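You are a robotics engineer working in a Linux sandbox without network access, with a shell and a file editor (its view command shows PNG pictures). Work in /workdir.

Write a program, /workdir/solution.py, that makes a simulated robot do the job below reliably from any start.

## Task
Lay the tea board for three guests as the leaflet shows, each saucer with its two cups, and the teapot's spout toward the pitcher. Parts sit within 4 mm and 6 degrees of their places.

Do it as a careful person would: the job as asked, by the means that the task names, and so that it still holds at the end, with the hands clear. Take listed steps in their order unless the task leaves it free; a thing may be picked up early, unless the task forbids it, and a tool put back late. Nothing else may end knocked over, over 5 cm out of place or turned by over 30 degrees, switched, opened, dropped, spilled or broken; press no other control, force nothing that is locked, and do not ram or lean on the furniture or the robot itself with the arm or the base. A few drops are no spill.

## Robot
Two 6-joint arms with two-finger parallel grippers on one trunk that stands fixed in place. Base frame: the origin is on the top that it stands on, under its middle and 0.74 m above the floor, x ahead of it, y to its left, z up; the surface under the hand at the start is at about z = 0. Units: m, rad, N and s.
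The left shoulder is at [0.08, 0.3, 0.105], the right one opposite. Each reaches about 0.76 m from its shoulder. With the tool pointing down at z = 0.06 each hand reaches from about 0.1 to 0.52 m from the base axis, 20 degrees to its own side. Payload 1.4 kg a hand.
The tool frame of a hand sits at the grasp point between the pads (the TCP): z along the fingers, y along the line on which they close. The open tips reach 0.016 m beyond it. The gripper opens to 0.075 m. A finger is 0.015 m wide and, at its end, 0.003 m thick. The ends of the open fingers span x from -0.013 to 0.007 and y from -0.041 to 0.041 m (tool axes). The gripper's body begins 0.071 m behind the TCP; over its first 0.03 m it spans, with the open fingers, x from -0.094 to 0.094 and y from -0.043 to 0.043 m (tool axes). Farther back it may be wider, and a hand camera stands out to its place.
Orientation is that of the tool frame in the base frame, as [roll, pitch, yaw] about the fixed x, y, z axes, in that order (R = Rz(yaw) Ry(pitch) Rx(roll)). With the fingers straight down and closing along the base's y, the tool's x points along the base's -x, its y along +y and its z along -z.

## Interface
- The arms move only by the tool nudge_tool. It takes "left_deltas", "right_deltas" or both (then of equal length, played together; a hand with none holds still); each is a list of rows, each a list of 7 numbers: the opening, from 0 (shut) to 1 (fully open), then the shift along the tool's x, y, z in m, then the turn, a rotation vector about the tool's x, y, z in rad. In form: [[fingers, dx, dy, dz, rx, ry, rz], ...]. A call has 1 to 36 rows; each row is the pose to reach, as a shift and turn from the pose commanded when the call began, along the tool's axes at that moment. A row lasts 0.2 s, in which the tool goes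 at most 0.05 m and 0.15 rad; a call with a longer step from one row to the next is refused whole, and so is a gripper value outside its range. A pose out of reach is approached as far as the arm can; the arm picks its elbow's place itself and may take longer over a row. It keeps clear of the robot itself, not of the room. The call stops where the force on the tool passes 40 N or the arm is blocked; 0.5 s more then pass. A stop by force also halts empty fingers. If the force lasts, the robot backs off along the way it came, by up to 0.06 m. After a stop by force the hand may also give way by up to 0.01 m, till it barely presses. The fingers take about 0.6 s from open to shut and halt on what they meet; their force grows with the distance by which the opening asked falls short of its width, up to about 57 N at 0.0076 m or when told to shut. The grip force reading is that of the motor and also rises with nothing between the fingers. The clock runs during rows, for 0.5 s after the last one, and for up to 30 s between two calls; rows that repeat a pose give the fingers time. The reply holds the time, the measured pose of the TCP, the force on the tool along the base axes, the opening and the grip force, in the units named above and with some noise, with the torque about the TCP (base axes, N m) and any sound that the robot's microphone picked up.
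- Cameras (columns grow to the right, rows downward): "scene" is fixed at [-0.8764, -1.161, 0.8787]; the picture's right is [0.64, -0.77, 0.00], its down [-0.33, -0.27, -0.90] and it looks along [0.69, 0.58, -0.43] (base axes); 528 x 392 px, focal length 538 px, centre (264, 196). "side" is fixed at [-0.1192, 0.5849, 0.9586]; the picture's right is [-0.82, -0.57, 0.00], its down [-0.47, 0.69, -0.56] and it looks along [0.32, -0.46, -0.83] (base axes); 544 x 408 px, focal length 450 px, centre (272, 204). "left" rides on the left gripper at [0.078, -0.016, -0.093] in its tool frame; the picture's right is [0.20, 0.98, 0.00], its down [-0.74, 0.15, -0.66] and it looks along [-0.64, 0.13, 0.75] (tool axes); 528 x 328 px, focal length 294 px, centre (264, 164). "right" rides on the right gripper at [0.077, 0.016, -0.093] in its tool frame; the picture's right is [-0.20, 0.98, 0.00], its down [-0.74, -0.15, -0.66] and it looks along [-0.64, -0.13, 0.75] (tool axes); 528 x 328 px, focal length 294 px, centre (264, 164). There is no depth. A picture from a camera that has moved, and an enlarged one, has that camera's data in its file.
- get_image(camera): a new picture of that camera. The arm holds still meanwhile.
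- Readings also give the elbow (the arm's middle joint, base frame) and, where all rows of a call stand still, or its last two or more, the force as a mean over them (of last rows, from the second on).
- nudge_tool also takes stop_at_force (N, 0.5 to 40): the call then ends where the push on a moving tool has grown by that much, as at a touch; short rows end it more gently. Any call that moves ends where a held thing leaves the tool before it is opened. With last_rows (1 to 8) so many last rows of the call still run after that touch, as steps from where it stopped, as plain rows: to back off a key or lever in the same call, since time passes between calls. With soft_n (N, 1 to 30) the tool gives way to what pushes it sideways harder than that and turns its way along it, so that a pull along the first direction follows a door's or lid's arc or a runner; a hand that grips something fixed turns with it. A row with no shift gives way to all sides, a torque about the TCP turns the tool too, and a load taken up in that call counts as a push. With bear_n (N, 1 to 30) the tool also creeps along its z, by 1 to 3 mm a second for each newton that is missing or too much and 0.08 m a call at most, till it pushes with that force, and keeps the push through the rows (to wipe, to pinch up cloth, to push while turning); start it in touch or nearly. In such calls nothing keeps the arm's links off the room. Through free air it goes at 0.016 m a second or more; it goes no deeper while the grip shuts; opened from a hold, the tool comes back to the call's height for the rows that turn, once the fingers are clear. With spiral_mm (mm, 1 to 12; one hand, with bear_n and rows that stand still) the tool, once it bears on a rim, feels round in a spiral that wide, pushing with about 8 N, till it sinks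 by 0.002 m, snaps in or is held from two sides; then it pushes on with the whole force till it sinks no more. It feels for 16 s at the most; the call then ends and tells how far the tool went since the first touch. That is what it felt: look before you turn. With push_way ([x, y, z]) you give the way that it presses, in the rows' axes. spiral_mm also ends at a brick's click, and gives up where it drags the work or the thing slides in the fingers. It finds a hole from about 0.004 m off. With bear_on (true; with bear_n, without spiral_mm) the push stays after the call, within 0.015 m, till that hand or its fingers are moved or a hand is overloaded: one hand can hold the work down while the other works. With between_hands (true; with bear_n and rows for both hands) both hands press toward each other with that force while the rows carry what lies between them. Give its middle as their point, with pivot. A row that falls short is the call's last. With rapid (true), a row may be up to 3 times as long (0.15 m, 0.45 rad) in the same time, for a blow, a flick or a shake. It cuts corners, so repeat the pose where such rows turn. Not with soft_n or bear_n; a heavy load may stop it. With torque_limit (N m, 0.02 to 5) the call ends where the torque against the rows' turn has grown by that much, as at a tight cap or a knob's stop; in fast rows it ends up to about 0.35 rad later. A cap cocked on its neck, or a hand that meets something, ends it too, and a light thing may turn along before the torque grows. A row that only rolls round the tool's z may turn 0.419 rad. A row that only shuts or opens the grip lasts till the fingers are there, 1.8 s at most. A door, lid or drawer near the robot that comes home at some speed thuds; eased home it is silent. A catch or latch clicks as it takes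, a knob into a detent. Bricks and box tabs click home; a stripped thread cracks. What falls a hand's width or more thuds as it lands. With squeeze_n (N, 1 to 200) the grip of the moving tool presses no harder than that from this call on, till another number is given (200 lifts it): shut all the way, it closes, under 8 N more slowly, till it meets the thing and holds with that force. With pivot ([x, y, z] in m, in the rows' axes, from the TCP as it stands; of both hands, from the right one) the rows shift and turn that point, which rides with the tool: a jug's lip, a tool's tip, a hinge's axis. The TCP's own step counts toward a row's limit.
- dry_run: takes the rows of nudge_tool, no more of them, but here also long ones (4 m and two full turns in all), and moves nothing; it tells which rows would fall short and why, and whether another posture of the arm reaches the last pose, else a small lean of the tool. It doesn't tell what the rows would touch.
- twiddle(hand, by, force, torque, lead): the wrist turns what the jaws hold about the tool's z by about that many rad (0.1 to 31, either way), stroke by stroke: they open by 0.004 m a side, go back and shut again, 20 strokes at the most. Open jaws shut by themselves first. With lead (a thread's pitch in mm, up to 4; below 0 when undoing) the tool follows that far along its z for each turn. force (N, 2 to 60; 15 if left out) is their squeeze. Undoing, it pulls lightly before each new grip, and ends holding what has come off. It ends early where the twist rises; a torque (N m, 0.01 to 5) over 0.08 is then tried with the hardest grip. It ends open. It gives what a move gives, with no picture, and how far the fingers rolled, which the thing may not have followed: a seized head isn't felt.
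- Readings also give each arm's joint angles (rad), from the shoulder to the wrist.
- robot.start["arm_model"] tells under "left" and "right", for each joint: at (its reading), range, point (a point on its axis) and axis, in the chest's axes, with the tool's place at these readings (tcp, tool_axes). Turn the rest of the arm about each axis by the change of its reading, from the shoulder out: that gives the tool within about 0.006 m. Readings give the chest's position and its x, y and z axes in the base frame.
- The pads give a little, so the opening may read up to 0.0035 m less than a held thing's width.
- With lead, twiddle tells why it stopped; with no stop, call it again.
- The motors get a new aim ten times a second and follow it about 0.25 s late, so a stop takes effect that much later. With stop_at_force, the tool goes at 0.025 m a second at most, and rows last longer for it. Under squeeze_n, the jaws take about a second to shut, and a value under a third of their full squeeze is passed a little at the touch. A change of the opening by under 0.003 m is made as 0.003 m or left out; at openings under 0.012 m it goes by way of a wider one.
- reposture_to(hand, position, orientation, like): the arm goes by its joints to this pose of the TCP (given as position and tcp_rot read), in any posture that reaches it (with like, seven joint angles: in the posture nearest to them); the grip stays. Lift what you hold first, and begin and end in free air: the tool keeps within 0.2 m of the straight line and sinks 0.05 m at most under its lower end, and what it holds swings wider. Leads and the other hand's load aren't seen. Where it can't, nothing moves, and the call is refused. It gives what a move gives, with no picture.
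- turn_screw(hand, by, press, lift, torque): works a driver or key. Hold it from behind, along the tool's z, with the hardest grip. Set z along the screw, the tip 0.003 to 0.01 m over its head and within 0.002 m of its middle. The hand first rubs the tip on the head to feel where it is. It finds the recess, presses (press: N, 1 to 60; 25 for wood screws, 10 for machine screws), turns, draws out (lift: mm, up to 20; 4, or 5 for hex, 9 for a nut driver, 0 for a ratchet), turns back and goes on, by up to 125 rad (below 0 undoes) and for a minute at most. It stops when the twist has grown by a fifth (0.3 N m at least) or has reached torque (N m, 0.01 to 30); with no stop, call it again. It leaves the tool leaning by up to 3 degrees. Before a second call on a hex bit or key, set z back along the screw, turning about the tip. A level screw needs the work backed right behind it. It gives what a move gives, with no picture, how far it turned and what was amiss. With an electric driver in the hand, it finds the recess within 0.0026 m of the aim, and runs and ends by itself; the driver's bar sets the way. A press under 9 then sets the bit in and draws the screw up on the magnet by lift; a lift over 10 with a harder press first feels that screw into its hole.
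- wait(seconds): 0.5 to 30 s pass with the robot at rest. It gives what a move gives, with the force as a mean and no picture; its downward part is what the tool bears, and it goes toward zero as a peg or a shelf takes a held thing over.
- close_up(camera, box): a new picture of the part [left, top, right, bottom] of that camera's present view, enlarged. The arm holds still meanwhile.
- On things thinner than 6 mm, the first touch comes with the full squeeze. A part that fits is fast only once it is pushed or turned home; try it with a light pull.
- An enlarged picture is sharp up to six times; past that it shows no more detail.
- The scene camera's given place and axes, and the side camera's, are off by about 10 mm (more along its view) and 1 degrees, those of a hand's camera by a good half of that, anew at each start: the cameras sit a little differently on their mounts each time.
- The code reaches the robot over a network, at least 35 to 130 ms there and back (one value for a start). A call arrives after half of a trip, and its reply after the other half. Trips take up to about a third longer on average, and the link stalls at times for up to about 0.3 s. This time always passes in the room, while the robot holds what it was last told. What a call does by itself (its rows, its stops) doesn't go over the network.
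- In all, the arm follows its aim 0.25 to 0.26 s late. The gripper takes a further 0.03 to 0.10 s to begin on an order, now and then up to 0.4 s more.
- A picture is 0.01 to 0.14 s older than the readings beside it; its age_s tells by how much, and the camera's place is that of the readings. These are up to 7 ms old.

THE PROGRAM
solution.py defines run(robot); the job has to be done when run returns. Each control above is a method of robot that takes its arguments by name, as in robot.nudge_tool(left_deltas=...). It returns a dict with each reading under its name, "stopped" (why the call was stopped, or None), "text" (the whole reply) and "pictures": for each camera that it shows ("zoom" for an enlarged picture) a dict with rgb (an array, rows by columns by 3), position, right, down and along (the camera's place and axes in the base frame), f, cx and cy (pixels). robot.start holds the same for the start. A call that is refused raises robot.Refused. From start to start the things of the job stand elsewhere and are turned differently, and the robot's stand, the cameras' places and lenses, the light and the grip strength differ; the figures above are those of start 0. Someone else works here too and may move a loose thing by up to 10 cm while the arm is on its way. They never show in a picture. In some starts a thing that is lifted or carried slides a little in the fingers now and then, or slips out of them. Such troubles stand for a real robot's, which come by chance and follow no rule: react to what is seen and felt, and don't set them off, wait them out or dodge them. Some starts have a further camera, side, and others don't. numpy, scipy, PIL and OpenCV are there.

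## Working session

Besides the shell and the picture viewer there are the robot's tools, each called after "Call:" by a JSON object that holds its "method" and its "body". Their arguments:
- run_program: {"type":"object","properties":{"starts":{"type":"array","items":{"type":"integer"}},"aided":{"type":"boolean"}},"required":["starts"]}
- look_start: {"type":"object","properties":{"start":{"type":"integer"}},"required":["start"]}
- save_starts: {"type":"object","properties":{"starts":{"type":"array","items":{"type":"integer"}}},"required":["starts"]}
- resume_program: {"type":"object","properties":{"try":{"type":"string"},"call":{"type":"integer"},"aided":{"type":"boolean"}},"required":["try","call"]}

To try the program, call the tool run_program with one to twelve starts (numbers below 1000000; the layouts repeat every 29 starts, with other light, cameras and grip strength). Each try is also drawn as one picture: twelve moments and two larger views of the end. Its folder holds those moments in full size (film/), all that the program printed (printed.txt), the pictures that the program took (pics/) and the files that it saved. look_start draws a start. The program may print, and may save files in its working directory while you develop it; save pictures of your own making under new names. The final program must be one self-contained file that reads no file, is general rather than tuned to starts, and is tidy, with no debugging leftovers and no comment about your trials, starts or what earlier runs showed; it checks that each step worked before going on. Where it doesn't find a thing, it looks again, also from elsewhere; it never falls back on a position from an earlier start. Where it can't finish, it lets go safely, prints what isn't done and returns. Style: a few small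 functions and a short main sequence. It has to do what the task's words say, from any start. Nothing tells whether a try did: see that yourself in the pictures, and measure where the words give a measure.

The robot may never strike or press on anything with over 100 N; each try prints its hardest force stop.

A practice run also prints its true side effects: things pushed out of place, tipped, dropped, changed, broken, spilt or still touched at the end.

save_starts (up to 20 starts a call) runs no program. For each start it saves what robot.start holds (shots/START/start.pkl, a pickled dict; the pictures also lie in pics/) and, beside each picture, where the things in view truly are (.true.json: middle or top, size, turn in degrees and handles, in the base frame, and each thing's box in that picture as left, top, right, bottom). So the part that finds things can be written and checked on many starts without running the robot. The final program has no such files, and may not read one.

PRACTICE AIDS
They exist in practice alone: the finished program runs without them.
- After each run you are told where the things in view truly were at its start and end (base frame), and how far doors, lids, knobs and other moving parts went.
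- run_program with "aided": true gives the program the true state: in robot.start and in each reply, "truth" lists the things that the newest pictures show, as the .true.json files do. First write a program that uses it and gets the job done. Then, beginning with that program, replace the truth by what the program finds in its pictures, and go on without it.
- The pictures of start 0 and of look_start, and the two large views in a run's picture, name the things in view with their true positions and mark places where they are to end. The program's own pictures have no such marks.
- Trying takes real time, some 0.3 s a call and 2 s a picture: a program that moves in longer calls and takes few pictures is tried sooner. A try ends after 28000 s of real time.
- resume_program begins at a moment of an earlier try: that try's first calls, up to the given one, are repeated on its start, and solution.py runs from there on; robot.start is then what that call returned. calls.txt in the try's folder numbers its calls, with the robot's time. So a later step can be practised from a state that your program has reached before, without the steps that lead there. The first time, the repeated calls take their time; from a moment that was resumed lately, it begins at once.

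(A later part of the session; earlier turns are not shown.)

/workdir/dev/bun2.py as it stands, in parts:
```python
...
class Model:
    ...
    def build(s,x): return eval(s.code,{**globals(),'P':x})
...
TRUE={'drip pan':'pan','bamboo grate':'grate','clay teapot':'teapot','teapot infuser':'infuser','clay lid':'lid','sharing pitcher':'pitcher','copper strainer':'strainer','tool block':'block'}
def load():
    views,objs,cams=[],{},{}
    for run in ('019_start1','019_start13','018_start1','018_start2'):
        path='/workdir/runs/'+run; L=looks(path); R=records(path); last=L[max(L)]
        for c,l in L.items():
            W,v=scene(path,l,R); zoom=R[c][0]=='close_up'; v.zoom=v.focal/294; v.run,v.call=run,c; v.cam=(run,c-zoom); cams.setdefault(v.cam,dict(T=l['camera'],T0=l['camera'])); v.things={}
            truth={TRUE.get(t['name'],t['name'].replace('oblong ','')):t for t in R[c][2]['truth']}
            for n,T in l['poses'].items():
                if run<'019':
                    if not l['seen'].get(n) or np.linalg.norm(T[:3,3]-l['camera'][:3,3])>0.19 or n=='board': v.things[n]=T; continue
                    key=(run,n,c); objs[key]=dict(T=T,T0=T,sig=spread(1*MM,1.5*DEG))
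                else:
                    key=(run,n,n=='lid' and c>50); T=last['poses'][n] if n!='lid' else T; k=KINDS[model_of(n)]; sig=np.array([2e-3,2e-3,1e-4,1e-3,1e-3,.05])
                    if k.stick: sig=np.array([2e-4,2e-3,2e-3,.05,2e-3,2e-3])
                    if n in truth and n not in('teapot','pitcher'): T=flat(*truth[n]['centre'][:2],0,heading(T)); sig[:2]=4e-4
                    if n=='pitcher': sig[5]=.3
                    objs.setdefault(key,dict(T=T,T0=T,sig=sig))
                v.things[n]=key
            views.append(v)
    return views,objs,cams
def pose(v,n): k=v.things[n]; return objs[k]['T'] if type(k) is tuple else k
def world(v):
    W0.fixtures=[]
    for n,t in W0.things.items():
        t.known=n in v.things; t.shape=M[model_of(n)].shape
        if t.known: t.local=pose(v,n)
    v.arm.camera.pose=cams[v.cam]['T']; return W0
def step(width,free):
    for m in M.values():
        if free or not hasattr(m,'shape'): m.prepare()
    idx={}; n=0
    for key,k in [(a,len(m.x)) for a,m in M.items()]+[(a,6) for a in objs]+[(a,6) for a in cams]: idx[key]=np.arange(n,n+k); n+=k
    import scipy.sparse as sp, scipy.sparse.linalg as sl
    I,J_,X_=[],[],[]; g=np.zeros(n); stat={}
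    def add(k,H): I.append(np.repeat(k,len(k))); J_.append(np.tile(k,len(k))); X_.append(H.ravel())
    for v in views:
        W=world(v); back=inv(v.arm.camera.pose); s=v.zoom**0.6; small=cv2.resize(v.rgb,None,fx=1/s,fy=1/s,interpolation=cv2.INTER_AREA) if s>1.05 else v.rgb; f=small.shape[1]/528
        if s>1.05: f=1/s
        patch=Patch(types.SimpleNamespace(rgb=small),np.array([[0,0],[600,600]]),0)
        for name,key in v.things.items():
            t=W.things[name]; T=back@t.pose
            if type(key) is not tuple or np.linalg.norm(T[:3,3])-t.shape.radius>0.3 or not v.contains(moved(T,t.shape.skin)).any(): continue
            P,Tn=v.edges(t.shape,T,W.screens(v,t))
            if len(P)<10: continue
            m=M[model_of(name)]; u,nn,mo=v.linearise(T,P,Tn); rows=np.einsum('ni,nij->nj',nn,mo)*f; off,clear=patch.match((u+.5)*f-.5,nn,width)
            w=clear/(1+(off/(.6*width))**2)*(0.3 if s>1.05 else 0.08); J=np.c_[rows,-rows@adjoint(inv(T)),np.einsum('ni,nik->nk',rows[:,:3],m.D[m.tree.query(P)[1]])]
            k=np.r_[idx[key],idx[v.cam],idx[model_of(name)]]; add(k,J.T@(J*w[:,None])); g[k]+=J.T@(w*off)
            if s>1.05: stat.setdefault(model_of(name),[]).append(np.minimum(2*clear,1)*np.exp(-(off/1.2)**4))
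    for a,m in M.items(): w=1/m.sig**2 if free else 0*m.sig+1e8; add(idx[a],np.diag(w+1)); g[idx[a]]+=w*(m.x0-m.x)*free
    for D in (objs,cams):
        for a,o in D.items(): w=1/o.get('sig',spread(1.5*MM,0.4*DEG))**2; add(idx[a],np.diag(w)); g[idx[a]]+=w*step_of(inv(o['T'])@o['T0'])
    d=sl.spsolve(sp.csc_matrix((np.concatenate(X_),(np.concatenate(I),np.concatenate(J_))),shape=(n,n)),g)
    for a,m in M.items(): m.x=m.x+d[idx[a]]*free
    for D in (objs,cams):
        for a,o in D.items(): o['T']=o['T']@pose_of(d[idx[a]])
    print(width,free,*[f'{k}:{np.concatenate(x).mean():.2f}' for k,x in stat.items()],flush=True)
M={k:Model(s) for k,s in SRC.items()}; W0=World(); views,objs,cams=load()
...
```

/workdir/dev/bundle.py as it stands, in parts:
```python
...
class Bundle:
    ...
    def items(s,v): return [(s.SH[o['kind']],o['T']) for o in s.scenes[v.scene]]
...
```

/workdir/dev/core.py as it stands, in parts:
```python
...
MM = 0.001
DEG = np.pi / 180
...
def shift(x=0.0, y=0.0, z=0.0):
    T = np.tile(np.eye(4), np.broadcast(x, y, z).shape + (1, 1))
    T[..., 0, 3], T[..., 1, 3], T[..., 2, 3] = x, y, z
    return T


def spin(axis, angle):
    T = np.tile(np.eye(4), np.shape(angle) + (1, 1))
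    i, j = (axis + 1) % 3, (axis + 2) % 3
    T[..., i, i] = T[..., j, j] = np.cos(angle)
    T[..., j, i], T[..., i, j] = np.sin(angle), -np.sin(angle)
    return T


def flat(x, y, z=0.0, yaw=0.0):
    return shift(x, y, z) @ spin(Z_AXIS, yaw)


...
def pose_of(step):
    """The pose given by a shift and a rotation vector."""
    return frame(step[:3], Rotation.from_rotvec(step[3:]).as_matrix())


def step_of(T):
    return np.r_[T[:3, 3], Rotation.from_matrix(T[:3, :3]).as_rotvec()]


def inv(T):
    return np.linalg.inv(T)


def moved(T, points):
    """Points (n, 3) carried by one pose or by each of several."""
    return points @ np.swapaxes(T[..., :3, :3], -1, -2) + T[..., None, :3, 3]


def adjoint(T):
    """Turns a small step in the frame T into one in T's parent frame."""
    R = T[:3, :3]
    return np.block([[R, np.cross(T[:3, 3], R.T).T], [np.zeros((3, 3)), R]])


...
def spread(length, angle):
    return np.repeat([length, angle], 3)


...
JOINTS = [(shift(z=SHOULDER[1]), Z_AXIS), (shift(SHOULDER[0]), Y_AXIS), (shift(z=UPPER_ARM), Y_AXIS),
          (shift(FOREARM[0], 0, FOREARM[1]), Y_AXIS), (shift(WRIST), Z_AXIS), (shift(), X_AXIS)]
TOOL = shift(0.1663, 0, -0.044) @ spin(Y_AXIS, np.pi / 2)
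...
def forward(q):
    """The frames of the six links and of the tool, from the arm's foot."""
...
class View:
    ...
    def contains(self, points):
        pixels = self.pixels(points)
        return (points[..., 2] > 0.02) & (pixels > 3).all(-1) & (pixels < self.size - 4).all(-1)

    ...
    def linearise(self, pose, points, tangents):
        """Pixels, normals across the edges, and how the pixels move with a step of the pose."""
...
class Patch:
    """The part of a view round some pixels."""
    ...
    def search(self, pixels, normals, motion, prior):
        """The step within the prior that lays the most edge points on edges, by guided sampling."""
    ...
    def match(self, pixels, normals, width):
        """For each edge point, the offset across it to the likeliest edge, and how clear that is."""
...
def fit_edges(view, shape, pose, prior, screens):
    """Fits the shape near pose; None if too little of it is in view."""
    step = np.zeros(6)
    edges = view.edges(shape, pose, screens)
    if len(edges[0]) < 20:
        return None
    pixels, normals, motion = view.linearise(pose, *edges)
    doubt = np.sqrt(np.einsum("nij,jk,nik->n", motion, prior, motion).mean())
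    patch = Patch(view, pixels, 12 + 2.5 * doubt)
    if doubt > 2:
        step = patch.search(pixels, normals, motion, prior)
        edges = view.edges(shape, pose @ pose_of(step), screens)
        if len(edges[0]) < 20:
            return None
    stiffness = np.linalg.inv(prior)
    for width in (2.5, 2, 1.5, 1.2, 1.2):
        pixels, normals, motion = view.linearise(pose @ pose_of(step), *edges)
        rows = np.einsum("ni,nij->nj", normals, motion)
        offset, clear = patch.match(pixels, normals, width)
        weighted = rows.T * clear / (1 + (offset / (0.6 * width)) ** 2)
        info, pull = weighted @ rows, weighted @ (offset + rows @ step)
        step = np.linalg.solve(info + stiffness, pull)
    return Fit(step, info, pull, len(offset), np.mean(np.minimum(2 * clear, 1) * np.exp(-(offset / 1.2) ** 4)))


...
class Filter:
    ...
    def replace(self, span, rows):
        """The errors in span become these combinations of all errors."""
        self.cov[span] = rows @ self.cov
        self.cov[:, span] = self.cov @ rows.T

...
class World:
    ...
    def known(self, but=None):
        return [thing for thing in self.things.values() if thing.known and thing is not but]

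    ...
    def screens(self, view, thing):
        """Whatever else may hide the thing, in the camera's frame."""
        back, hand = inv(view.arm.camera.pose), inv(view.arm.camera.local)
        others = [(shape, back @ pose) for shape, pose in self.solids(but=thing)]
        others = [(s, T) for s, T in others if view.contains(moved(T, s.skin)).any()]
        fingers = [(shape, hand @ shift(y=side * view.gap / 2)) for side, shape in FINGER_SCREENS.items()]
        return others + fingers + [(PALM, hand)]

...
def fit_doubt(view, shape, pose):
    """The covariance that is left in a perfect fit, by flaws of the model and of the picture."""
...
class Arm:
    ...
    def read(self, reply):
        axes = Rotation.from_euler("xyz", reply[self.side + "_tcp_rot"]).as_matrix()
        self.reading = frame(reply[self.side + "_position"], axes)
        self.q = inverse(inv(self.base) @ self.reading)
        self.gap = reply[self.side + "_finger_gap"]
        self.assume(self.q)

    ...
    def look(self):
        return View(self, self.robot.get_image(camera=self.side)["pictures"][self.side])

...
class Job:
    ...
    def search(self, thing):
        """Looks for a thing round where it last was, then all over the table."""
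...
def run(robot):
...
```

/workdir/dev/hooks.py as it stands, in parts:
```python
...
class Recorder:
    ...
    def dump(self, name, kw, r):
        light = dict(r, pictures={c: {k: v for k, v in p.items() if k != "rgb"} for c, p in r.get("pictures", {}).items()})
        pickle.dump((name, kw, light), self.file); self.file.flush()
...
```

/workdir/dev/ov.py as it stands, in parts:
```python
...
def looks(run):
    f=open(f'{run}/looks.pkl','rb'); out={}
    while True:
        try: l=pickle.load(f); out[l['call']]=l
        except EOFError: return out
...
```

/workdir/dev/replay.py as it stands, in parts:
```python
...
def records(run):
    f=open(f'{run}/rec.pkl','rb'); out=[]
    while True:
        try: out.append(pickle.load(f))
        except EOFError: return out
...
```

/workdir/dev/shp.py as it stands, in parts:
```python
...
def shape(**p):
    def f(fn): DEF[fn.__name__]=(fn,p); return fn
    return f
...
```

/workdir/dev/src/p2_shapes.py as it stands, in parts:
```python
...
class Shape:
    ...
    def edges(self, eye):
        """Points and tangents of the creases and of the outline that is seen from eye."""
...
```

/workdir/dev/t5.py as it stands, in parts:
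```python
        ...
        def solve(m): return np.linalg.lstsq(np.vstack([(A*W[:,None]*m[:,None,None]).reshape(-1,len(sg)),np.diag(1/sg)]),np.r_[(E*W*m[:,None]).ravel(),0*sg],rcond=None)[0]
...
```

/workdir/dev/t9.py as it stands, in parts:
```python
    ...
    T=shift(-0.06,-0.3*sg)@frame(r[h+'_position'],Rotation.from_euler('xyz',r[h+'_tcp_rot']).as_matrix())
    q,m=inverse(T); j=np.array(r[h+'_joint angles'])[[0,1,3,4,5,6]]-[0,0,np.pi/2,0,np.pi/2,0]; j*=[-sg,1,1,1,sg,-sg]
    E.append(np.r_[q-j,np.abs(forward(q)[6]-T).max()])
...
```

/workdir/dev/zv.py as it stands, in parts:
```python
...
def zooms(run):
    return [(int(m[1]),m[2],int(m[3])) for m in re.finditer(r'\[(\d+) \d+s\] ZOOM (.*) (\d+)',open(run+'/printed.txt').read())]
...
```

```bash
cd /workdir/dev; export OMP_NUM_THREADS=1 OPENBLAS_NUM_THREADS=1
python - <<'E'
p='bun2.py'; s=open(p).read()
s=s.replace("""            views.append(v)
""","""            if run>'019' and not zoom:
                from zv import zooms
                n={a:b for a,b,e in zooms(path)}.get(c+1,'board'); n=n if n in l['poses'] and n!='lid' else 'board'
                D=objs[v.things[n]]['T']@inv(l['poses'][n]); p=l['poses'][n][:3,3]; T=shift(*(moved(D,p[None])[0]-p))@l['camera']; cams[v.cam]=dict(T=T,T0=T)
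            views.append(v)
""").replace("spread(1.5*MM,0.4*DEG)","spread(3*MM,0.5*DEG)")
s=s.replace("""        path='/workdir/runs/'+run; L=looks(path); R=records(path); last=L[max(L)]
""","""        path='/workdir/runs/'+run; L=looks(path); R=records(path); last=L[max(L)]
        if run>'019':
            tr={TRUE.get(t['name'],t['name'].replace('oblong ','')):t for t in R[-1][2]['truth']}; N=[n for n in tr if n in last['poses'] and n not in('teapot','pitcher','lid')]
            a=np.array([complex(*last['poses'][n][:2,3]) for n in N]); b=np.array([complex(*tr[n]['centre'][:2]) for n in N]); z=np.vdot(a-a.mean(),b-b.mean()); z/=abs(z); o=b.mean()-z*a.mean(); G=flat(o.real,o.imag,0,np.angle(z))
            print(run,np.round(np.abs(z*a+o-b)*1e3,1),np.angle(z)/DEG,o*1e3)
            for l in L.values(): l['camera']=G@l['camera']; l['poses']={n:G@T for n,T in l['poses'].items()}
""")
open(p,'w').write(s)
E
rm bun2.pkl; time python bun2.py fit -3 -3 -2 2.5 2 2 1.5 1.5
```

```text
019_start1 [1.1 0.8 1.  1.2 1.3 1.2 1.1 1.8 1.  0.2 4.1] -0.5985231264419734 (6.640859185875703-3.36693266352317j)
019_start13 [0.6 1.4 1.8 1.7 1.4 1.1 1.  2.  0.7 0.6 0.2] -1.715051957929624 (-7.175253079577115-0.2854845123679839j)
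3.0 False infuser:0.33 lid:0.10 pan:0.57 grate:0.47 pitcher:0.38 block:0.49 teapot:0.54 strainer:0.44 board:0.45 brush:0.56 scoop:0.64 saucer:0.50 tasting cup:0.48 aroma cup:0.51
3.0 False infuser:0.35 lid:0.11 pan:0.61 grate:0.55 pitcher:0.49 block:0.65 teapot:0.70 strainer:0.61 board:0.55 brush:0.76 scoop:0.70 saucer:0.65 tasting cup:0.55 aroma cup:0.63
2.0 False infuser:0.40 lid:0.13 pan:0.66 grate:0.63 pitcher:0.57 block:0.75 teapot:0.79 strainer:0.64 board:0.63 brush:0.79 scoop:0.75 saucer:0.76 tasting cup:0.59 aroma cup:0.70
2.5 True infuser:0.40 lid:0.13 pan:0.65 grate:0.62 pitcher:0.60 block:0.75 teapot:0.79 strainer:0.64 board:0.64 brush:0.78 scoop:0.75 saucer:0.76 tasting cup:0.59 aroma cup:0.69
2.0 True infuser:0.49 lid:0.14 pan:0.70 grate:0.70 pitcher:0.76 block:0.86 teapot:0.84 strainer:0.70 board:0.79 brush:0.80 scoop:0.84 saucer:0.79 tasting cup:0.71 aroma cup:0.79
2.0 True infuser:0.55 lid:0.15 pan:0.71 grate:0.71 pitcher:0.80 block:0.85 teapot:0.85 strainer:0.71 board:0.85 brush:0.80 scoop:0.88 saucer:0.81 tasting cup:0.81 aroma cup:0.81
1.5 True infuser:0.60 lid:0.15 pan:0.73 grate:0.74 pitcher:0.82 block:0.88 teapot:0.86 strainer:0.72 board:0.88 brush:0.82 scoop:0.90 saucer:0.84 tasting cup:0.85 aroma cup:0.82
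1.5 True infuser:0.61 lid:0.15 pan:0.74 grate:0.76 pitcher:0.84 block:0.88 teapot:0.86 strainer:0.72 board:0.89 brush:0.82 scoop:0.90 saucer:0.86 tasting cup:0.86 aroma cup:0.81
board Shape(slab(99.9,179.9,[(17.1,0),(17.1,24.9-2),(17.1-2,24.9)]),
 *[pocket((-60,y*113),25.9,49.8,17.9,20.4,24.9,1.6) for y in (-1,0,1)],
 pocket((41.9,25),29.9,62.8,11.6,7.7,24.9,1.5),pocket((41.9,140),33.7,15.6,6,13.8,24.9,1.5),pocket((41.9,-118),24,24,24,19.9,24.9,1.4))
pan Shape(slab(62.1,28.9,[(10.6-0.7,0),(10.6,0.7),(10.6,29.7-0.55),(10.6-0.55,29.7),(7.7+0.22,29.7),(7.7,29.7-0.22),(7.7,3.5)]))
grate Shape(slab(62.2,29.1,[(6.8,0),(7.7,1.2),(7.7,6.3),(10.9,6.3),(10.9,17.5-0.82),(10.9-0.82,17.5)]),pocket((0,0),22.6,22.6,22.6,13,17.5,0.58),
 *[pocket((x*k,0),1.7,17.6,1.7*.5,-1,17.5,0.22) for x in (33,42,51) for k in (-1,1)])
teapot Shape(Sweep([(20.5,0),(21.5,0.92),(21.5,5.7),(28.7,9),(36,19),(37.4,29),(35.6,38),(31.1,46),(26,50.8),(26,60.8),(21.8,60.8),(21.8,51),(30,38),(30,22),(18,8)]),
 Tube([(x,z,3.6) for x,z in [(-31,43),(-48.5,51.5),(-60.3,42.9),(-60.9,33.4),(-55.1,23.3),(-45.9,19.2),(-33,16.7)]]),
 Tube([(34,23.8,7.8),(48.1,30.3,6.3),(54.1,43.6,5),(64.3,56.2,3.6)]))
infuser Shape(Sweep([(19.3,0),(21,2.6),(21,38),(26,38),(26,48-1.1),(26-1.1,48),(17.9+0.04,48),(17.9,48-0.04),(17.9,2)]))
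lid Shape(Sweep([(15,0),(18,2),(18,6.9),(26,6.9),(26,10.2),(16.8,15),(6.4,17.5),(7.1,20.2),(7.1,29.5),(4.5,32)]))
pitcher Shape(Sweep([(22.7,0),(23.2,0.52),(23.2,6.1),(27,13),(28.4,20),(28.4,40),(28.6,65.8),(25.2,65.8),(25,22),(19.8,8.4)],lip=(7.6,0.25,44.3)))
strainer Shape(Sweep([(22.5,0),(23.7,1.1),(23.7,6.8),(28.9,6.8),(28.9,19),(26.2,19),(17.1,3.2)]))
block Shape(slab(33,15,bevelled(5.5,0,49.9,0.25,0.97)),*(peg([(10,6.4),(49.9-1.6,6.4),(49.9,6.4+1.6),(49.9+1,6.4+1.6)],k*18,cut=True) for k in (-1,1)))
scoop Shape(peg([(0,4),(2,6),(84.5,6)]),Bar([(z,-6,-2.1,-y,y) for z,y in [(84.5,6.4),(98,11.1),(125.5,11.2),(138,6.4)]]),
 *[Bar([(z,-6,top,*sorted((side*y,side*(y-2.3)))) for z,y,top in [(84.5,6.4,4.9),(98,11.1,4.8),(125.5,11.2,1.1)]]) for side in (-1,1)])
brush Shape(peg([(0,4),(1.9,6),(84.2,6)]),Sweep([(5.2,84),(5.2,96),(5.8,110),(4,121),(0.75,130)]))
saucer Shape(slab(49.1,25.1,bevelled(17.1,0,14.2,0.52,1.5)),pocket((-27,0),12,12,12,9.3,14.2,1),pocket((22.1,0),15,15,15,9.3,14.2,1))
aroma cup Shape(Sweep([(11,0),(11.3,0.27),(11.3,5.6),(15.4,13.4),(15.3,20),(15.8,50-1),(15.8-1,50),(13.1,50),(13,18),(9,9)]))
tasting cup Shape(Sweep([(14,0),(14.4,0.3),(14.4,6.4),(21.8,13.8),(23,20),(23.5,29.5-0.14),(23.5-0.14,29.5),(20.8,29.5),(17,14),(11.7,7)]))
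real	1m23.472s
user	1m21.078s
sys	0m0.571s
```

```bash
cd /workdir/dev; export OMP_NUM_THREADS=1 OPENBLAS_NUM_THREADS=1; python bun2.py fit 1.5 1.5 1.2 1.2 1.2 1.2 | tail -24; python bun2.py 1:47 1:50 13:83 1:99 1:103 13:115 1:121 1:124 13:94 1:89 13:71 13:48
```

```text
1.2 True infuser:0.63 lid:0.15 pan:0.78 grate:0.78 pitcher:0.85 block:0.88 teapot:0.87 strainer:0.72 board:0.91 brush:0.82 scoop:0.91 saucer:0.87 tasting cup:0.86 aroma cup:0.81
1.2 True infuser:0.63 lid:0.15 pan:0.79 grate:0.78 pitcher:0.85 block:0.88 teapot:0.87 strainer:0.72 board:0.91 brush:0.82 scoop:0.91 saucer:0.87 tasting cup:0.86 aroma cup:0.80
1.2 True infuser:0.63 lid:0.16 pan:0.79 grate:0.78 pitcher:0.84 block:0.88 teapot:0.87 strainer:0.72 board:0.91 brush:0.82 scoop:0.91 saucer:0.87 tasting cup:0.86 aroma cup:0.80
1.2 True infuser:0.63 lid:0.16 pan:0.80 grate:0.79 pitcher:0.84 block:0.88 teapot:0.87 strainer:0.72 board:0.91 brush:0.82 scoop:0.91 saucer:0.87 tasting cup:0.85 aroma cup:0.79
board Shape(slab(99.9,179.9,[(17.2,0),(17.2,25-2),(17.2-2,25)]),
 *[pocket((-60,y*113),25.9,49.8,17.9,20.5,25,1.6) for y in (-1,0,1)],
 pocket((41.9,25),29.8,62.8,11.6,7.8,25,1.5),pocket((41.9,140),33.7,15.6,6,13.9,25,1.5),pocket((41.9,-118.1),24,24,24,19.8,25,1.5))
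pan Shape(slab(62.1,29,[(10.7-0.39,0),(10.7,0.39),(10.7,29.7-0.75),(10.7-0.75,29.7),(7.9+0.1,29.7),(7.9,29.7-0.1),(7.9,3.4)]))
grate Shape(slab(62.2,29.2,[(6.5,0),(7.7,1.3),(7.7,6.3),(10.9,6.3),(10.9,17.5-0.89),(10.9-0.89,17.5)]),pocket((0,0),22.6,22.6,22.6,13,17.5,0.71),
 *[pocket((x*k,0),1.6,17.6,1.6*.5,-1,17.5,0.26) for x in (33,42,51) for k in (-1,1)])
teapot Shape(Sweep([(20.6,0),(21.6,0.94),(21.6,5.7),(28.6,9),(36,19),(37.4,29),(35.6,38),(31.1,46),(26,50.8),(26,60.8),(21.8,60.8),(21.8,51),(30,38),(30,22),(18,8)]),
 Tube([(x,z,3.6) for x,z in [(-31,43),(-48.5,51.5),(-60.3,42.8),(-60.9,33.4),(-55.2,23.3),(-45.9,19.2),(-33,16.7)]]),
 Tube([(34,23.8,7.8),(48.1,30.3,6.3),(54.1,43.6,5),(64.3,56.2,3.6)]))
infuser Shape(Sweep([(19.4,0),(21.3,2.7),(21.3,38),(26,38),(26,48-1.1),(26-1.1,48),(17.9+0.03,48),(17.9,48-0.03),(17.9,2)]))
lid Shape(Sweep([(14.7,0),(18.2,2.2),(18.2,6.9),(26,6.9),(26,10.2),(16.8,14.9),(6.5,17.5),(7.1,20.2),(7.1,29.5),(4.1,32.1)]))
pitcher Shape(Sweep([(22.8,0),(23.2,0.5),(23.2,6),(27,13),(28.4,20),(28.5,40),(28.6,65.8),(25.3,65.8),(25,22),(19.8,8.1)],lip=(7.6,0.22,44.2)))
strainer Shape(Sweep([(22.5,0),(23.8,1.2),(23.8,6.9),(28.9,6.9),(28.9,19),(26.2,19),(17.1,3.3)]))
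block Shape(slab(33,15,bevelled(5.5,0,49.9,0.23,1)),*(peg([(10,6.4),(49.9-1.6,6.4),(49.9,6.4+1.6),(49.9+1,6.4+1.6)],k*18,cut=True) for k in (-1,1)))
scoop Shape(peg([(0,3.9),(2,6),(84.4,6)]),Bar([(z,-6,-2.1,-y,y) for z,y in [(84.4,6.3),(98,11.1),(126.6,11.2),(138,6.2)]]),
 *[Bar([(z,-6,top,*sorted((side*y,side*(y-2.3)))) for z,y,top in [(84.4,6.3,4.9),(98,11.1,4.8),(126.6,11.2,0.92)]]) for side in (-1,1)])
brush Shape(peg([(0,3.9),(1.9,6),(84.2,6)]),Sweep([(5.2,84),(5.2,96),(5.7,110),(4,121),(0.78,130)]))
saucer Shape(slab(49.2,25.1,bevelled(17.1,0,14.1,0.36,1.5)),pocket((-27.1,0),12,12,12,9.2,14.1,1.1),pocket((22.1,0),15,15,15,9.2,14.1,1.1))
aroma cup Shape(Sweep([(11.1,0),(11.3,0.25),(11.3,5.6),(15.4,13.4),(15.3,20),(15.8,50-1),(15.8-1,50),(13.1,50),(13,18),(9,9)]))
tasting cup Shape(Sweep([(14,0),(14.4,0.32),(14.4,6.4),(21.7,13.8),(23,20),(23.5,29.5-0.13),(23.5-0.13,29.5),(20.8,29.5),(17,14),(11.7,7)]))
019_start1 [1.1 0.8 1.  1.2 1.3 1.2 1.1 1.8 1.  0.2 4.1] -0.5985231264419734 (6.640859185875703-3.36693266352317j)
019_start13 [0.6 1.4 1.8 1.7 1.4 1.1 1.  2.  0.7 0.6 0.2] -1.715051957929624 (-7.175253079577115-0.2854845123679839j)
```

View /workdir/dev/a.png

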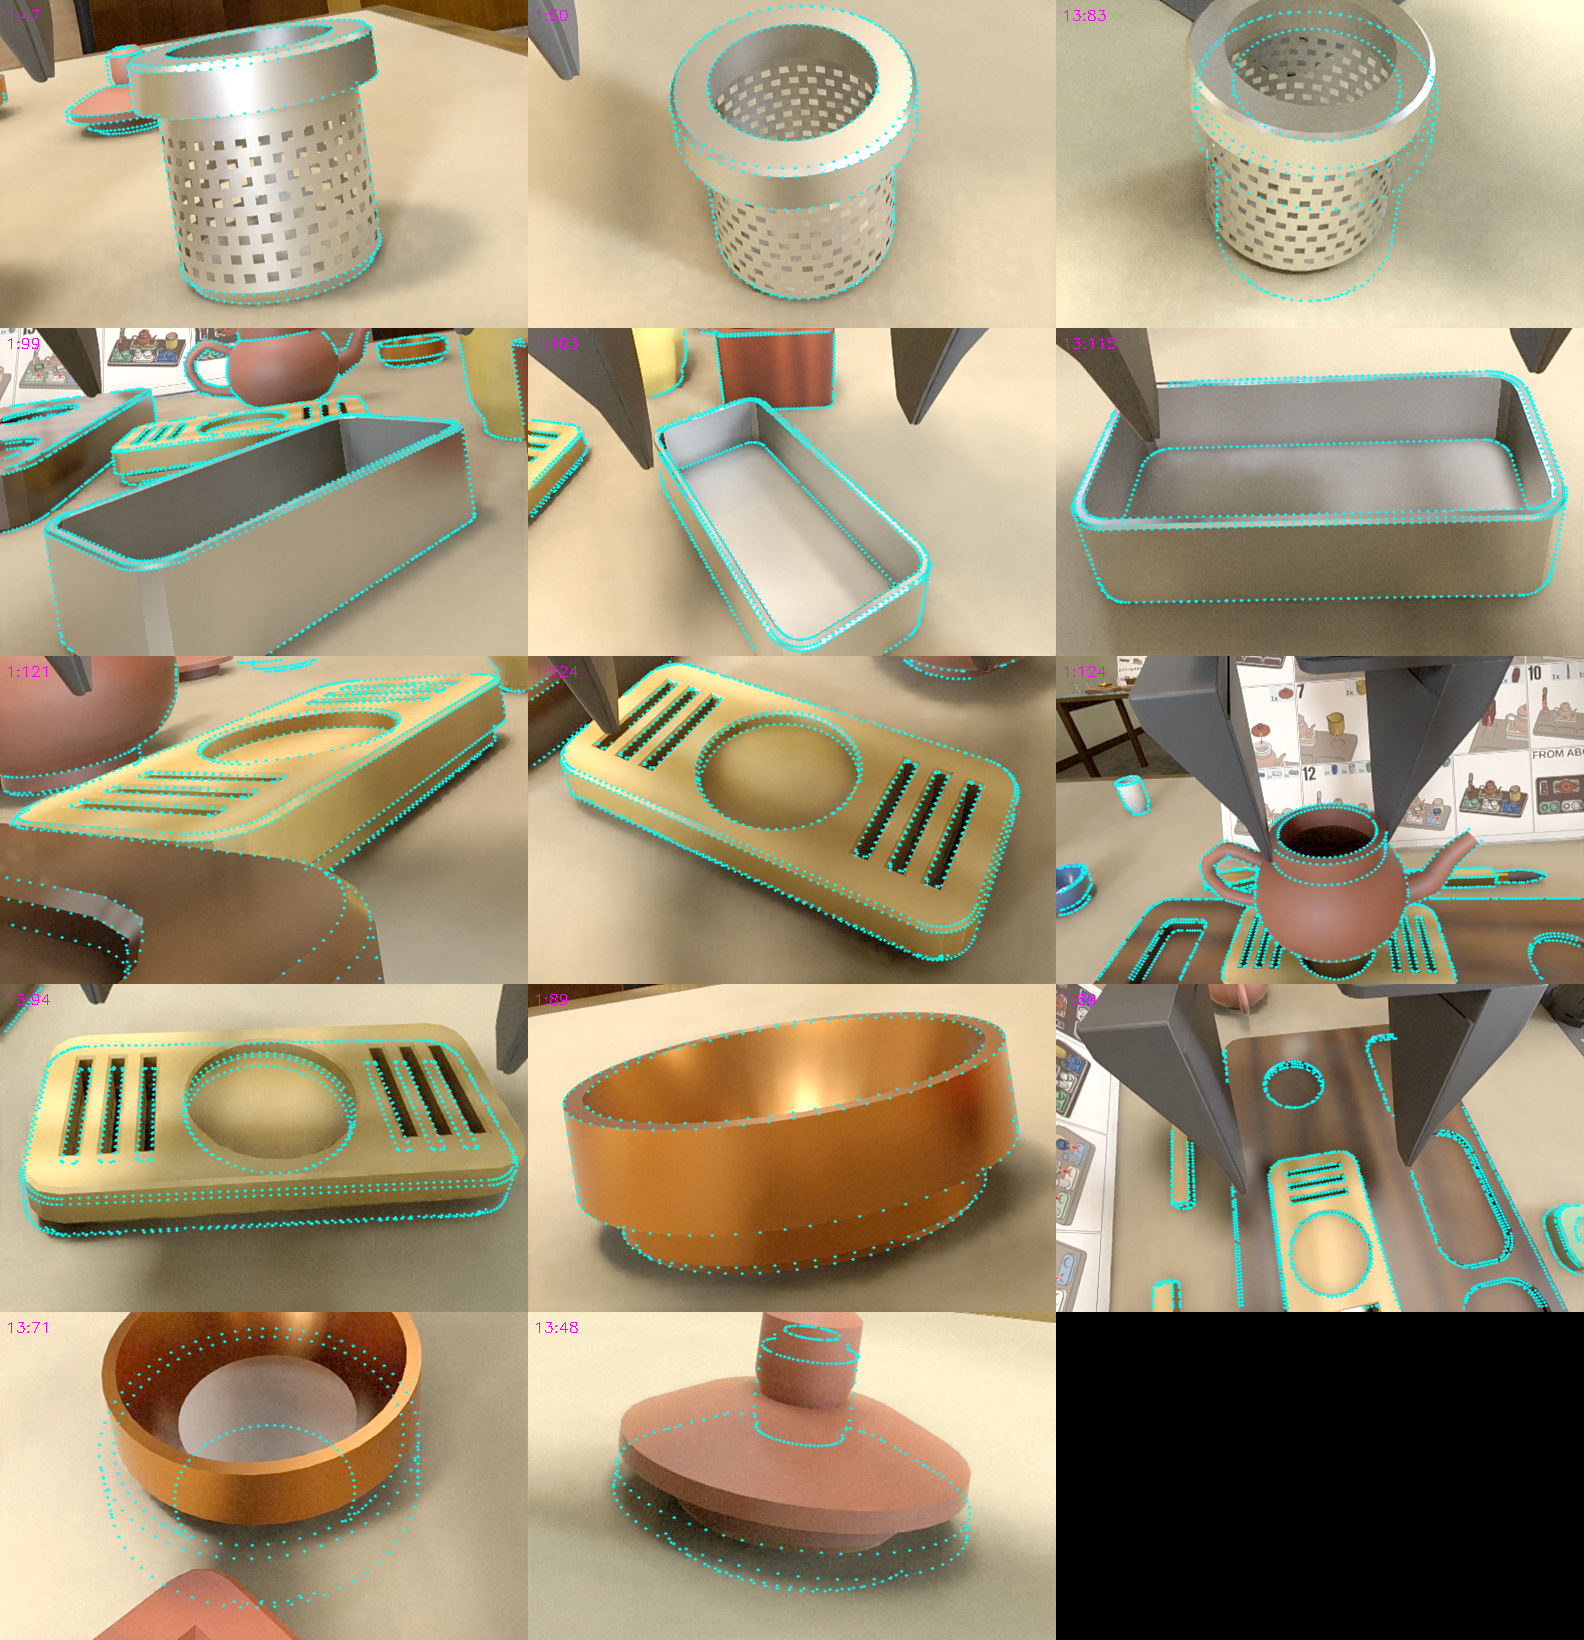

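```bash
cd /workdir/dev; export OMP_NUM_THREADS=1 OPENBLAS_NUM_THREADS=1
cat > bun3.py <<'E'
from bun2 import *
for m in M.values(): m.shape=m.build(m.x)
for v in views:
    if v.run<'019' or v.zoom>1.05: continue
    W=world(v); back=inv(v.arm.camera.pose); res=[]
    def score(cam):
        b=inv(cam); tot=n=0
        for name,(P,Tn) in E.items():
            u,nn,mo=v.linearise(b@W.things[name].pose,P,Tn); off,clear=patch.match(u,nn,1.2); tot+=np.sum(np.minimum(2*clear,1)*np.exp(-(off/1.2)**4)); n+=len(u)
        return tot/n
    E={}; patch=Patch(v,np.array([[0,0],[600,600]]),0)
    for t in W.known():
        T=back@t.pose
        if v.contains(moved(T,t.shape.skin)).any() and np.linalg.norm(T[:3,3])<.45:
            e=v.edges(t.shape,T,W.screens(v,t))
            if len(e[0])>20: E[t.name]=e
    if not E: continue
    s0=score(v.arm.camera.pose)
    if s0>0.68: continue
    U,N,MO=[],[],[]
    for name,e in E.items():
        T=back@W.things[name].pose; u,nn,mo=v.linearise(T,*e); U.append(u); N.append(nn); MO.append(-mo@adjoint(inv(T)))
    U,N,MO=map(np.concatenate,(U,N,MO)); best=s0,v.arm.camera.pose
    for k in (1,2):
        d=patch.search(U,N,MO,np.diag(spread(3*MM*k,1*DEG*k)**2)); c=v.arm.camera.pose@pose_of(d); best=max(best,(score(c),c),key=lambda b:b[0])
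    print(v.run,v.call,f'{s0:.2f} {best[0]:.2f}',np.round(step_of(inv(v.arm.camera.pose)@best[1])/spread(MM,DEG),1))
    cams[v.cam]['T']=best[1]
pickle.dump(({k:(m.src,m.x) for k,m in M.items()},objs,cams),open('bun2.pkl','wb'))
E
python bun3.py; python bun2.py fit -2.5 -2 1.5 1.2 1.2 | tail -22; grep -A1 -B1 -n "\[\(4[5-8]\|69\|7[01]\|8[1-3]\|9[2-4]\) " /workdir/runs/019_start13/printed.txt | cut -c1-200
```

```text
019_start1 [1.1 0.8 1.  1.2 1.3 1.2 1.1 1.8 1.  0.2 4.1] -0.5985231264419734 (6.640859185875703-3.36693266352317j)
019_start13 [0.6 1.4 1.8 1.7 1.4 1.1 1.  2.  0.7 0.6 0.2] -1.715051957929624 (-7.175253079577115-0.2854845123679839j)
019_start1 56 0.49 0.50 [-0.4  1.3  1.   0.7  0.2 -0.3]
019_start1 60 0.40 0.40 [ 0.  0.  0.  0. -0. -0.]
019_start1 63 0.54 0.54 [-0. -0.  0. -0. -0.  0.]
019_start1 88 0.49 0.50 [-0.1 -1.8  0.6 -0.6 -0.2  1.7]
019_start1 91 0.51 0.51 [ 0.  0.  0. -0. -0.  0.]
019_start1 181 0.64 0.71 [ 0.2  2.4  1.8  1.   0.  -0.1]
019_start13 47 0.50 0.74 [ 1.1 -0.4  0.9 -0.2  0.3 -0.3]
019_start13 67 0.48 0.60 [ 11.  -13.7  -2.4   0.6   0.2   1.9]
019_start13 70 0.42 0.71 [  0.2 -11.1   1.2   1.9  -0.1   0.8]
019_start13 79 0.54 0.82 [-0.   0.2  3.1  0.9 -0.1  0.3]
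019_start13 82 0.40 0.87 [ 0.4 -4.9  4.6  0.5 -0.1 -0.3]
019_start13 86 0.53 0.57 [-1.2 -5.1  3.  -0.4  0.6  0.3]
019_start13 93 0.49 0.79 [-2.  -0.7  2.9  1.   0.6  1. ]
019_start13 136 0.39 0.40 [ -4.6 -17.2 -11.5   5.   -0.7  -0.7]
1.2 True infuser:0.76 lid:0.12 pan:0.80 grate:0.84 pitcher:0.85 block:0.87 teapot:0.87 strainer:0.79 board:0.91 brush:0.84 scoop:0.92 saucer:0.87 tasting cup:0.86 aroma cup:0.82
1.2 True infuser:0.77 lid:0.12 pan:0.80 grate:0.84 pitcher:0.85 block:0.87 teapot:0.86 strainer:0.80 board:0.91 brush:0.85 scoop:0.92 saucer:0.87 tasting cup:0.86 aroma cup:0.81
board Shape(slab(99.9,179.9,[(17.2,0),(17.2,25-2),(17.2-2,25)]),
 *[pocket((-60,y*113),25.9,49.8,17.9,20.5,25,1.6) for y in (-1,0,1)],
 pocket((41.9,25),29.8,62.8,11.6,7.8,25,1.5),pocket((41.9,140),33.7,15.6,6,13.8,25,1.5),pocket((41.9,-118.1),24,24,24,19.8,25,1.5))
pan Shape(slab(62.2,29,[(10.7-0.38,0),(10.7,0.38),(10.7,29.7-0.8),(10.7-0.8,29.7),(7.9+0.08,29.7),(7.9,29.7-0.08),(7.9,3.4)]))
grate Shape(slab(62.2,29.2,[(6.4,0),(7.4,1.1),(7.4,6.3),(10.9,6.3),(10.9,17.5-0.9),(10.9-0.9,17.5)]),pocket((0,0),22.7,22.7,22.7,12.9,17.5,0.74),
 *[pocket((x*k,0),1.6,17.6,1.6*.5,-1,17.5,0.26) for x in (33,42,51) for k in (-1,1)])
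teapot Shape(Sweep([(20.6,0),(21.6,1),(21.6,5.7),(28.6,9),(36,19),(37.4,29),(35.6,38),(31.1,46),(26,50.8),(26,60.8),(21.8,60.8),(21.8,51),(30,38),(30,22),(18,8)]),
 Tube([(x,z,3.6) for x,z in [(-31,43),(-48.5,51.5),(-60.4,42.8),(-60.9,33.4),(-55.2,23.3),(-45.9,19.2),(-33,16.7)]]),
 Tube([(34,23.8,7.8),(48.1,30.2,6.3),(54.2,43.6,5),(64.3,56.2,3.6)]))
infuser Shape(Sweep([(19.5,0),(21.4,2.8),(21.4,38),(26.1,38),(26.1,48.1-1.1),(26.1-1.1,48.1),(17.9+0.04,48.1),(17.9,48.1-0.04),(17.9,2)]))
lid Shape(Sweep([(14.5,0),(18.3,2.2),(18.3,6.9),(25.9,6.9),(25.9,10.2),(16.8,14.9),(6.4,17.4),(7.1,20.1),(7.1,29.6),(4,32.1)]))
pitcher Shape(Sweep([(22.8,0),(23.2,0.49),(23.2,6.1),(27,13),(28.4,20),(28.5,40),(28.6,65.8),(25.3,65.8),(25,22),(19.9,8)],lip=(7.7,0.21,44.2)))
strainer Shape(Sweep([(22.4,0),(23.8,1.2),(23.8,6.9),(28.9,6.9),(28.9,19),(26.2,19),(17.1,3.3)]))
block Shape(slab(33,15,bevelled(5.5,0,49.9,0.23,0.99)),*(peg([(10,6.4),(49.9-1.6,6.4),(49.9,6.4+1.6),(49.9+1,6.4+1.6)],k*18,cut=True) for k in (-1,1)))
scoop Shape(peg([(0,3.9),(2,6),(84.4,6)]),Bar([(z,-6,-2.2,-y,y) for z,y in [(84.4,6.3),(98,11.1),(127.6,11.2),(138,6)]]),
 *[Bar([(z,-6,top,*sorted((side*y,side*(y-2.3)))) for z,y,top in [(84.4,6.3,4.9),(98,11.1,4.8),(127.6,11.2,0.77)]]) for side in (-1,1)])
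brush Shape(peg([(0,3.9),(1.9,6),(84.2,6)]),Sweep([(5.2,84),(5.2,96),(5.7,110),(4,121),(0.76,130)]))
saucer Shape(slab(49.2,25.1,bevelled(17.1,0,14.1,0.36,1.5)),pocket((-27,0),12,12,12,9.2,14.1,1.1),pocket((22.1,0),15,15,15,9.2,14.1,1.1))
aroma cup Shape(Sweep([(11.1,0),(11.3,0.17),(11.3,5.6),(15.5,13.4),(15.2,20),(15.9,50-1.1),(15.9-1.1,50),(13.1,50),(13,18),(9,9)]))
tasting cup Shape(Sweep([(13.9,0),(14.4,0.33),(14.4,6.4),(21.7,13.8),(23,20),(23.5,29.5-0.13),(23.5-0.13,29.5),(20.8,29.5),(17,14),(11.7,7)]))
3-      see lid:137/0.85/0.9/19 block:168/0.75/1.0/15
4:[47 105s] 
5:[48 105s] ZOOM lid 15
6-      see !lid:121/0.01/0.0/0 block:232/0.81/0.9/7 grate:229/0.89/0.8/4
--
24-      see !strainer:190/0.47/0.6/15 block:31/0.68/0.5/2 !teapot:38/0.40/0.9/8 !pitcher:99/0.31/0.8/6
25:[70 145s] 
26:[71 145s] ZOOM strainer 45
27-      see strainer:198/0.89/0.8/12 block:274/0.88/0.9/4 teapot:30/0.96/1.0/2
--
33-      see !infuser:191/0.78/0.1/47
34:[82 169s] 
35:[83 169s] ZOOM infuser 45
36-      see !infuser:171/0.76/0.6/47 pan:119/0.76/0.3/7 !grate:87/0.39/0.4/4
--
43-      see !grate:589/0.55/0.8/63 pan:52/0.74/0.7/6 board:483/0.86/0.9/23 !teapot:228/0.41/0.9/12
44:[93 187s] 
45:[94 187s] ZOOM grate 45
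46-      see grate:534/0.92/0.9/34 teapot:113/0.89/1.0/22 board:405/0.81/0.9/12 pan:222/0.63/0.7/13
```

```bash
cd /workdir/dev; export OMP_NUM_THREADS=1 OPENBLAS_NUM_THREADS=1
cat > bun4.py <<'E'
from bun2 import *
for m in M.values(): m.shape=m.build(m.x)
out={}; RR={r:records('/workdir/runs/'+r) for r in('019_start1','019_start13')}; LL={r:looks('/workdir/runs/'+r) for r in RR}
for v in views:
    if v.run<'019': continue
    W=world(v); back=inv(v.arm.camera.pose); s=v.zoom**0.6; small=cv2.resize(v.rgb,None,fx=1/s,fy=1/s,interpolation=cv2.INTER_AREA) if s>1.05 else v.rgb; f=1/s if s>1.05 else 1
    patch=Patch(types.SimpleNamespace(rgb=small),np.array([[0,0],[600,600]]),0); l=LL[v.run][v.call]; side=l['side']
    hist=[np.array(r[2][side+'_joint angles'])[[0,1,3,4,5,6]] for r in RR[v.run][:v.call] if r[0]!='get_image' and r[0]!='close_up']
    o=out.setdefault(v.cam,dict(T=v.arm.camera.pose,info=np.zeros((6,6)),q=l['q'],side=side,hist=hist[-3:],hits=[],mount=l['mount']))
    for t in W.known():
        T=back@t.pose
        if np.linalg.norm(T[:3,3])-t.shape.radius>0.3 or not v.contains(moved(T,t.shape.skin)).any(): continue
        P,Tn=v.edges(t.shape,T,W.screens(v,t))
        if len(P)<10: continue
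        u,nn,mo=v.linearise(T,P,Tn); rows=np.einsum('ni,nij->nj',nn,mo)*f; off,clear=patch.match((u+.5)*f-.5,nn,1.2); h=np.minimum(2*clear,1)*np.exp(-(off/1.2)**4); o['hits']+=list(h)
        info=rows.T*clear@rows*.3; info=np.linalg.solve(np.eye(6)+info@fit_doubt(v,t.shape,T),info); A=adjoint(inv(T)); o['info']+=A.T@info@A
pickle.dump(out,open('cams.pkl','wb'))
E
python bun4.py; cat > kin2.py <<'E'
from core import *; import pickle; from scipy.optimize import least_squares
np.set_printoptions(precision=2,suppress=True,linewidth=200)
C=pickle.load(open('cams.pkl','rb'))
def torques(q):
    L=forward(q); ax=np.array([l[:3,a] for l,(_,a) in zip(L,JOINTS)]); t=np.zeros(6)
    for k,p,m in((1,[0,0,.13],1.3),(2,[.12,0,.05],1.0),(3,[.04,0,0],.45),(4,[.03,0,0],.4),(6,[-.03,0,-.1],.7),(6,[.07,0,-.11],.12)):
        c=(L[k]@[*p,1])[:3]
        for j in range(min(k,5)+1): t[j]+=ax[j]@np.cross(c-L[j,:3,3],[0,0,-9.81*m])
    return t
F={'none':lambda o:np.zeros((6,0)),
 'sag':lambda o:np.diag(o['t']/[1,5,3,1,.5,.2])[:,1:],
 'sign':lambda o:np.diag(np.tanh(o['t']/0.03))[:,1:],
 'dir':lambda o:np.diag(np.sign(o['hist'][-1]-o['hist'][-2])),
 'scale':lambda o:np.diag(o['q']),
 'ecc':lambda o:np.c_[np.diag(np.sin(o['q'])),np.diag(np.cos(o['q']))]}
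for run in('019_start1','019_start13'):
  for side in('left','right'):
    D=[dict(o,call=k[1]) for k,o in C.items() if k[0]==run and o['side']==side and len(o['hits'])>100 and np.mean(o['hits'])>.7]
    for o in D: o['t']=torques(o['q']); w,V=np.linalg.eigh((o['info']+o['info'].T)/2); o['W']=(V*np.sqrt(w.clip(0))).T
    for names in (['none'],['sag'],['sag','sign'],['sag','dir'],['sag','scale'],['sag','ecc'],['sag','links']):
        links='links' in names; G=[np.hstack([np.eye(6)]+[F[n](o) for n in names if n in F]) for o in D]; n=G[0].shape[1]
        sig=np.r_[spread(7*MM,.5*DEG),spread(4*MM,.5*DEG),[2*DEG]*6,[.7*DEG]*(n-6),list(spread(1*MM,.3*DEG))*5*links]
        def err(x):
            x=x*sig; E=[]
            for o,g in zip(D,G):
                q=o['q']+g@x[12:12+n]; T=shift(.06,.3 if side=='left' else -.3)@pose_of(x[:6])
                for k,(off,ax) in enumerate(JOINTS): T=T@off@(pose_of(x[12+n+6*k-6:12+n+6*k]) if links and k else np.eye(4))@spin(ax,q[k])
                E.append(step_of(inv(o['T'])@T@TOOL@o['mount']@pose_of(x[6:12])))
            return E
        r=least_squares(lambda x:np.r_[np.concatenate([o['W']@e for o,e in zip(D,err(x))])*.5,x],np.zeros(len(sig)),loss='soft_l1',max_nfev=12); E=np.array(err(r.x)); chi=np.array([np.sum((o['W']@e)**2) for o,e in zip(D,E)])
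        at=np.array([np.linalg.norm(e[:3]+np.cross(e[3:],[0,-.045,.19])) for e in E])*1e3
        print(run[9:],side,len(D),names[-1],f'chi {np.median(chi):.0f}/{chi.mean():.0f} at {np.median(at):.2f} {at.max():.1f}',(r.x*sig)[12 if names==['sag'] else 18+5*(len(names)>1):12+n]/DEG)
E
time python kin2.py
```

```text
019_start1 [1.1 0.8 1.  1.2 1.3 1.2 1.1 1.8 1.  0.2 4.1] -0.5985231264419734 (6.640859185875703-3.36693266352317j)
019_start13 [0.6 1.4 1.8 1.7 1.4 1.1 1.  2.  0.7 0.6 0.2] -1.715051957929624 (-7.175253079577115-0.2854845123679839j)
1 left 9 none chi 20/32 at 0.91 2.9 []
1 left 9 sag chi 19/22 at 0.56 2.5 [-0.37 -0.76  0.2  -0.11  1.54  1.72  0.4   0.27  0.05  0.04  0.01]
1 left 9 sign chi 13/21 at 0.75 3.1 [-0.02 -0.03  0.04  0.09  0.13]
1 left 9 dir chi 12/10 at 0.83 1.6 [ 0.09 -0.04 -0.07 -0.11  0.11  0.08]
1 left 9 scale chi 9/16 at 0.65 2.4 [-0.36  0.04 -0.09 -0.05 -0.12 -0.03]
1 left 9 ecc chi 9/15 at 0.71 2.4 [-0.29  0.09 -0.09 -0.1  -0.04  0.01 -0.24 -0.02  0.08 -0.02  0.21  0.1 ]
1 left 9 links chi 8/10 at 0.49 2.2 []
1 right 41 none chi 32/55 at 1.05 4.1 []
1 right 41 sag chi 21/31 at 0.82 2.5 [-0.63  0.05 -0.39  1.1   2.07  1.93  0.26  0.08  0.38  0.13 -0.1 ]
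1 right 41 sign chi 24/28 at 0.80 2.3 [ 0.01 -0.08  0.06  0.11  0.07]
1 right 41 dir chi 14/25 at 0.64 2.8 [-0.1  -0.01  0.   -0.01  0.06 -0.01]
1 right 41 scale chi 30/34 at 0.86 3.1 [ 0.07  0.02 -0.08  0.07 -0.14 -0.01]
1 right 41 ecc chi 16/22 at 0.78 2.8 [ 0.02 -0.01  0.08  0.91 -0.61 -0.01 -0.    0.1   0.02  0.56  0.08 -0.07]
1 right 41 links chi 15/29 at 0.77 2.2 []
13 left 36 none chi 28/42 at 0.94 3.8 []
13 left 36 sag chi 19/26 at 0.80 2.8 [-0.25 -0.16  0.23  1.24  0.99  2.28  0.16 -0.09  0.37  0.16 -0.1 ]
13 left 36 sign chi 16/23 at 0.73 2.7 [-0.02  0.03  0.13 -0.05 -0.11]
13 left 36 dir chi 16/19 at 0.72 2.3 [ 0.07 -0.02  0.01 -0.01 -0.04  0.07]
13 left 36 scale chi 17/23 at 0.81 2.3 [-0.01  0.1   0.04  0.37 -0.33 -0.07]
13 left 36 ecc chi 16/21 at 0.76 2.6 [-0.01  0.52  0.1   0.47 -0.38 -0.11 -0.02  0.37 -0.05 -0.07 -0.32 -0.02]
13 left 36 links chi 14/25 at 0.64 2.7 []
13 right 13 none chi 123/201 at 1.63 6.4 []
13 right 13 sag chi 494/876 at 4.35 8.8 [ 0.74 -0.33 -1.06 -1.61  0.54 -1.43  0.31 -0.2   0.1  -0.07  0.01]
13 right 13 sign chi 311/314 at 2.82 5.5 [-0.05 -0.12  0.15 -0.09  0.11]
13 right 13 dir chi 352/607 at 3.39 7.0 [ 0.05  0.1   0.04 -0.04  0.07  0.02]
13 right 13 scale chi 163/318 at 2.26 5.7 [ 0.43  0.14 -0.23 -0.33  0.07  0.15]
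13 right 13 ecc chi 130/259 at 1.99 5.2 [ 0.39  0.13 -0.15 -0.31  0.08  0.15 -0.25 -0.09 -0.1   0.    0.09 -0.11]
13 right 13 links chi 430/582 at 3.22 7.0 []
real	0m46.715s
user	0m45.432s
sys	0m0.107s
```

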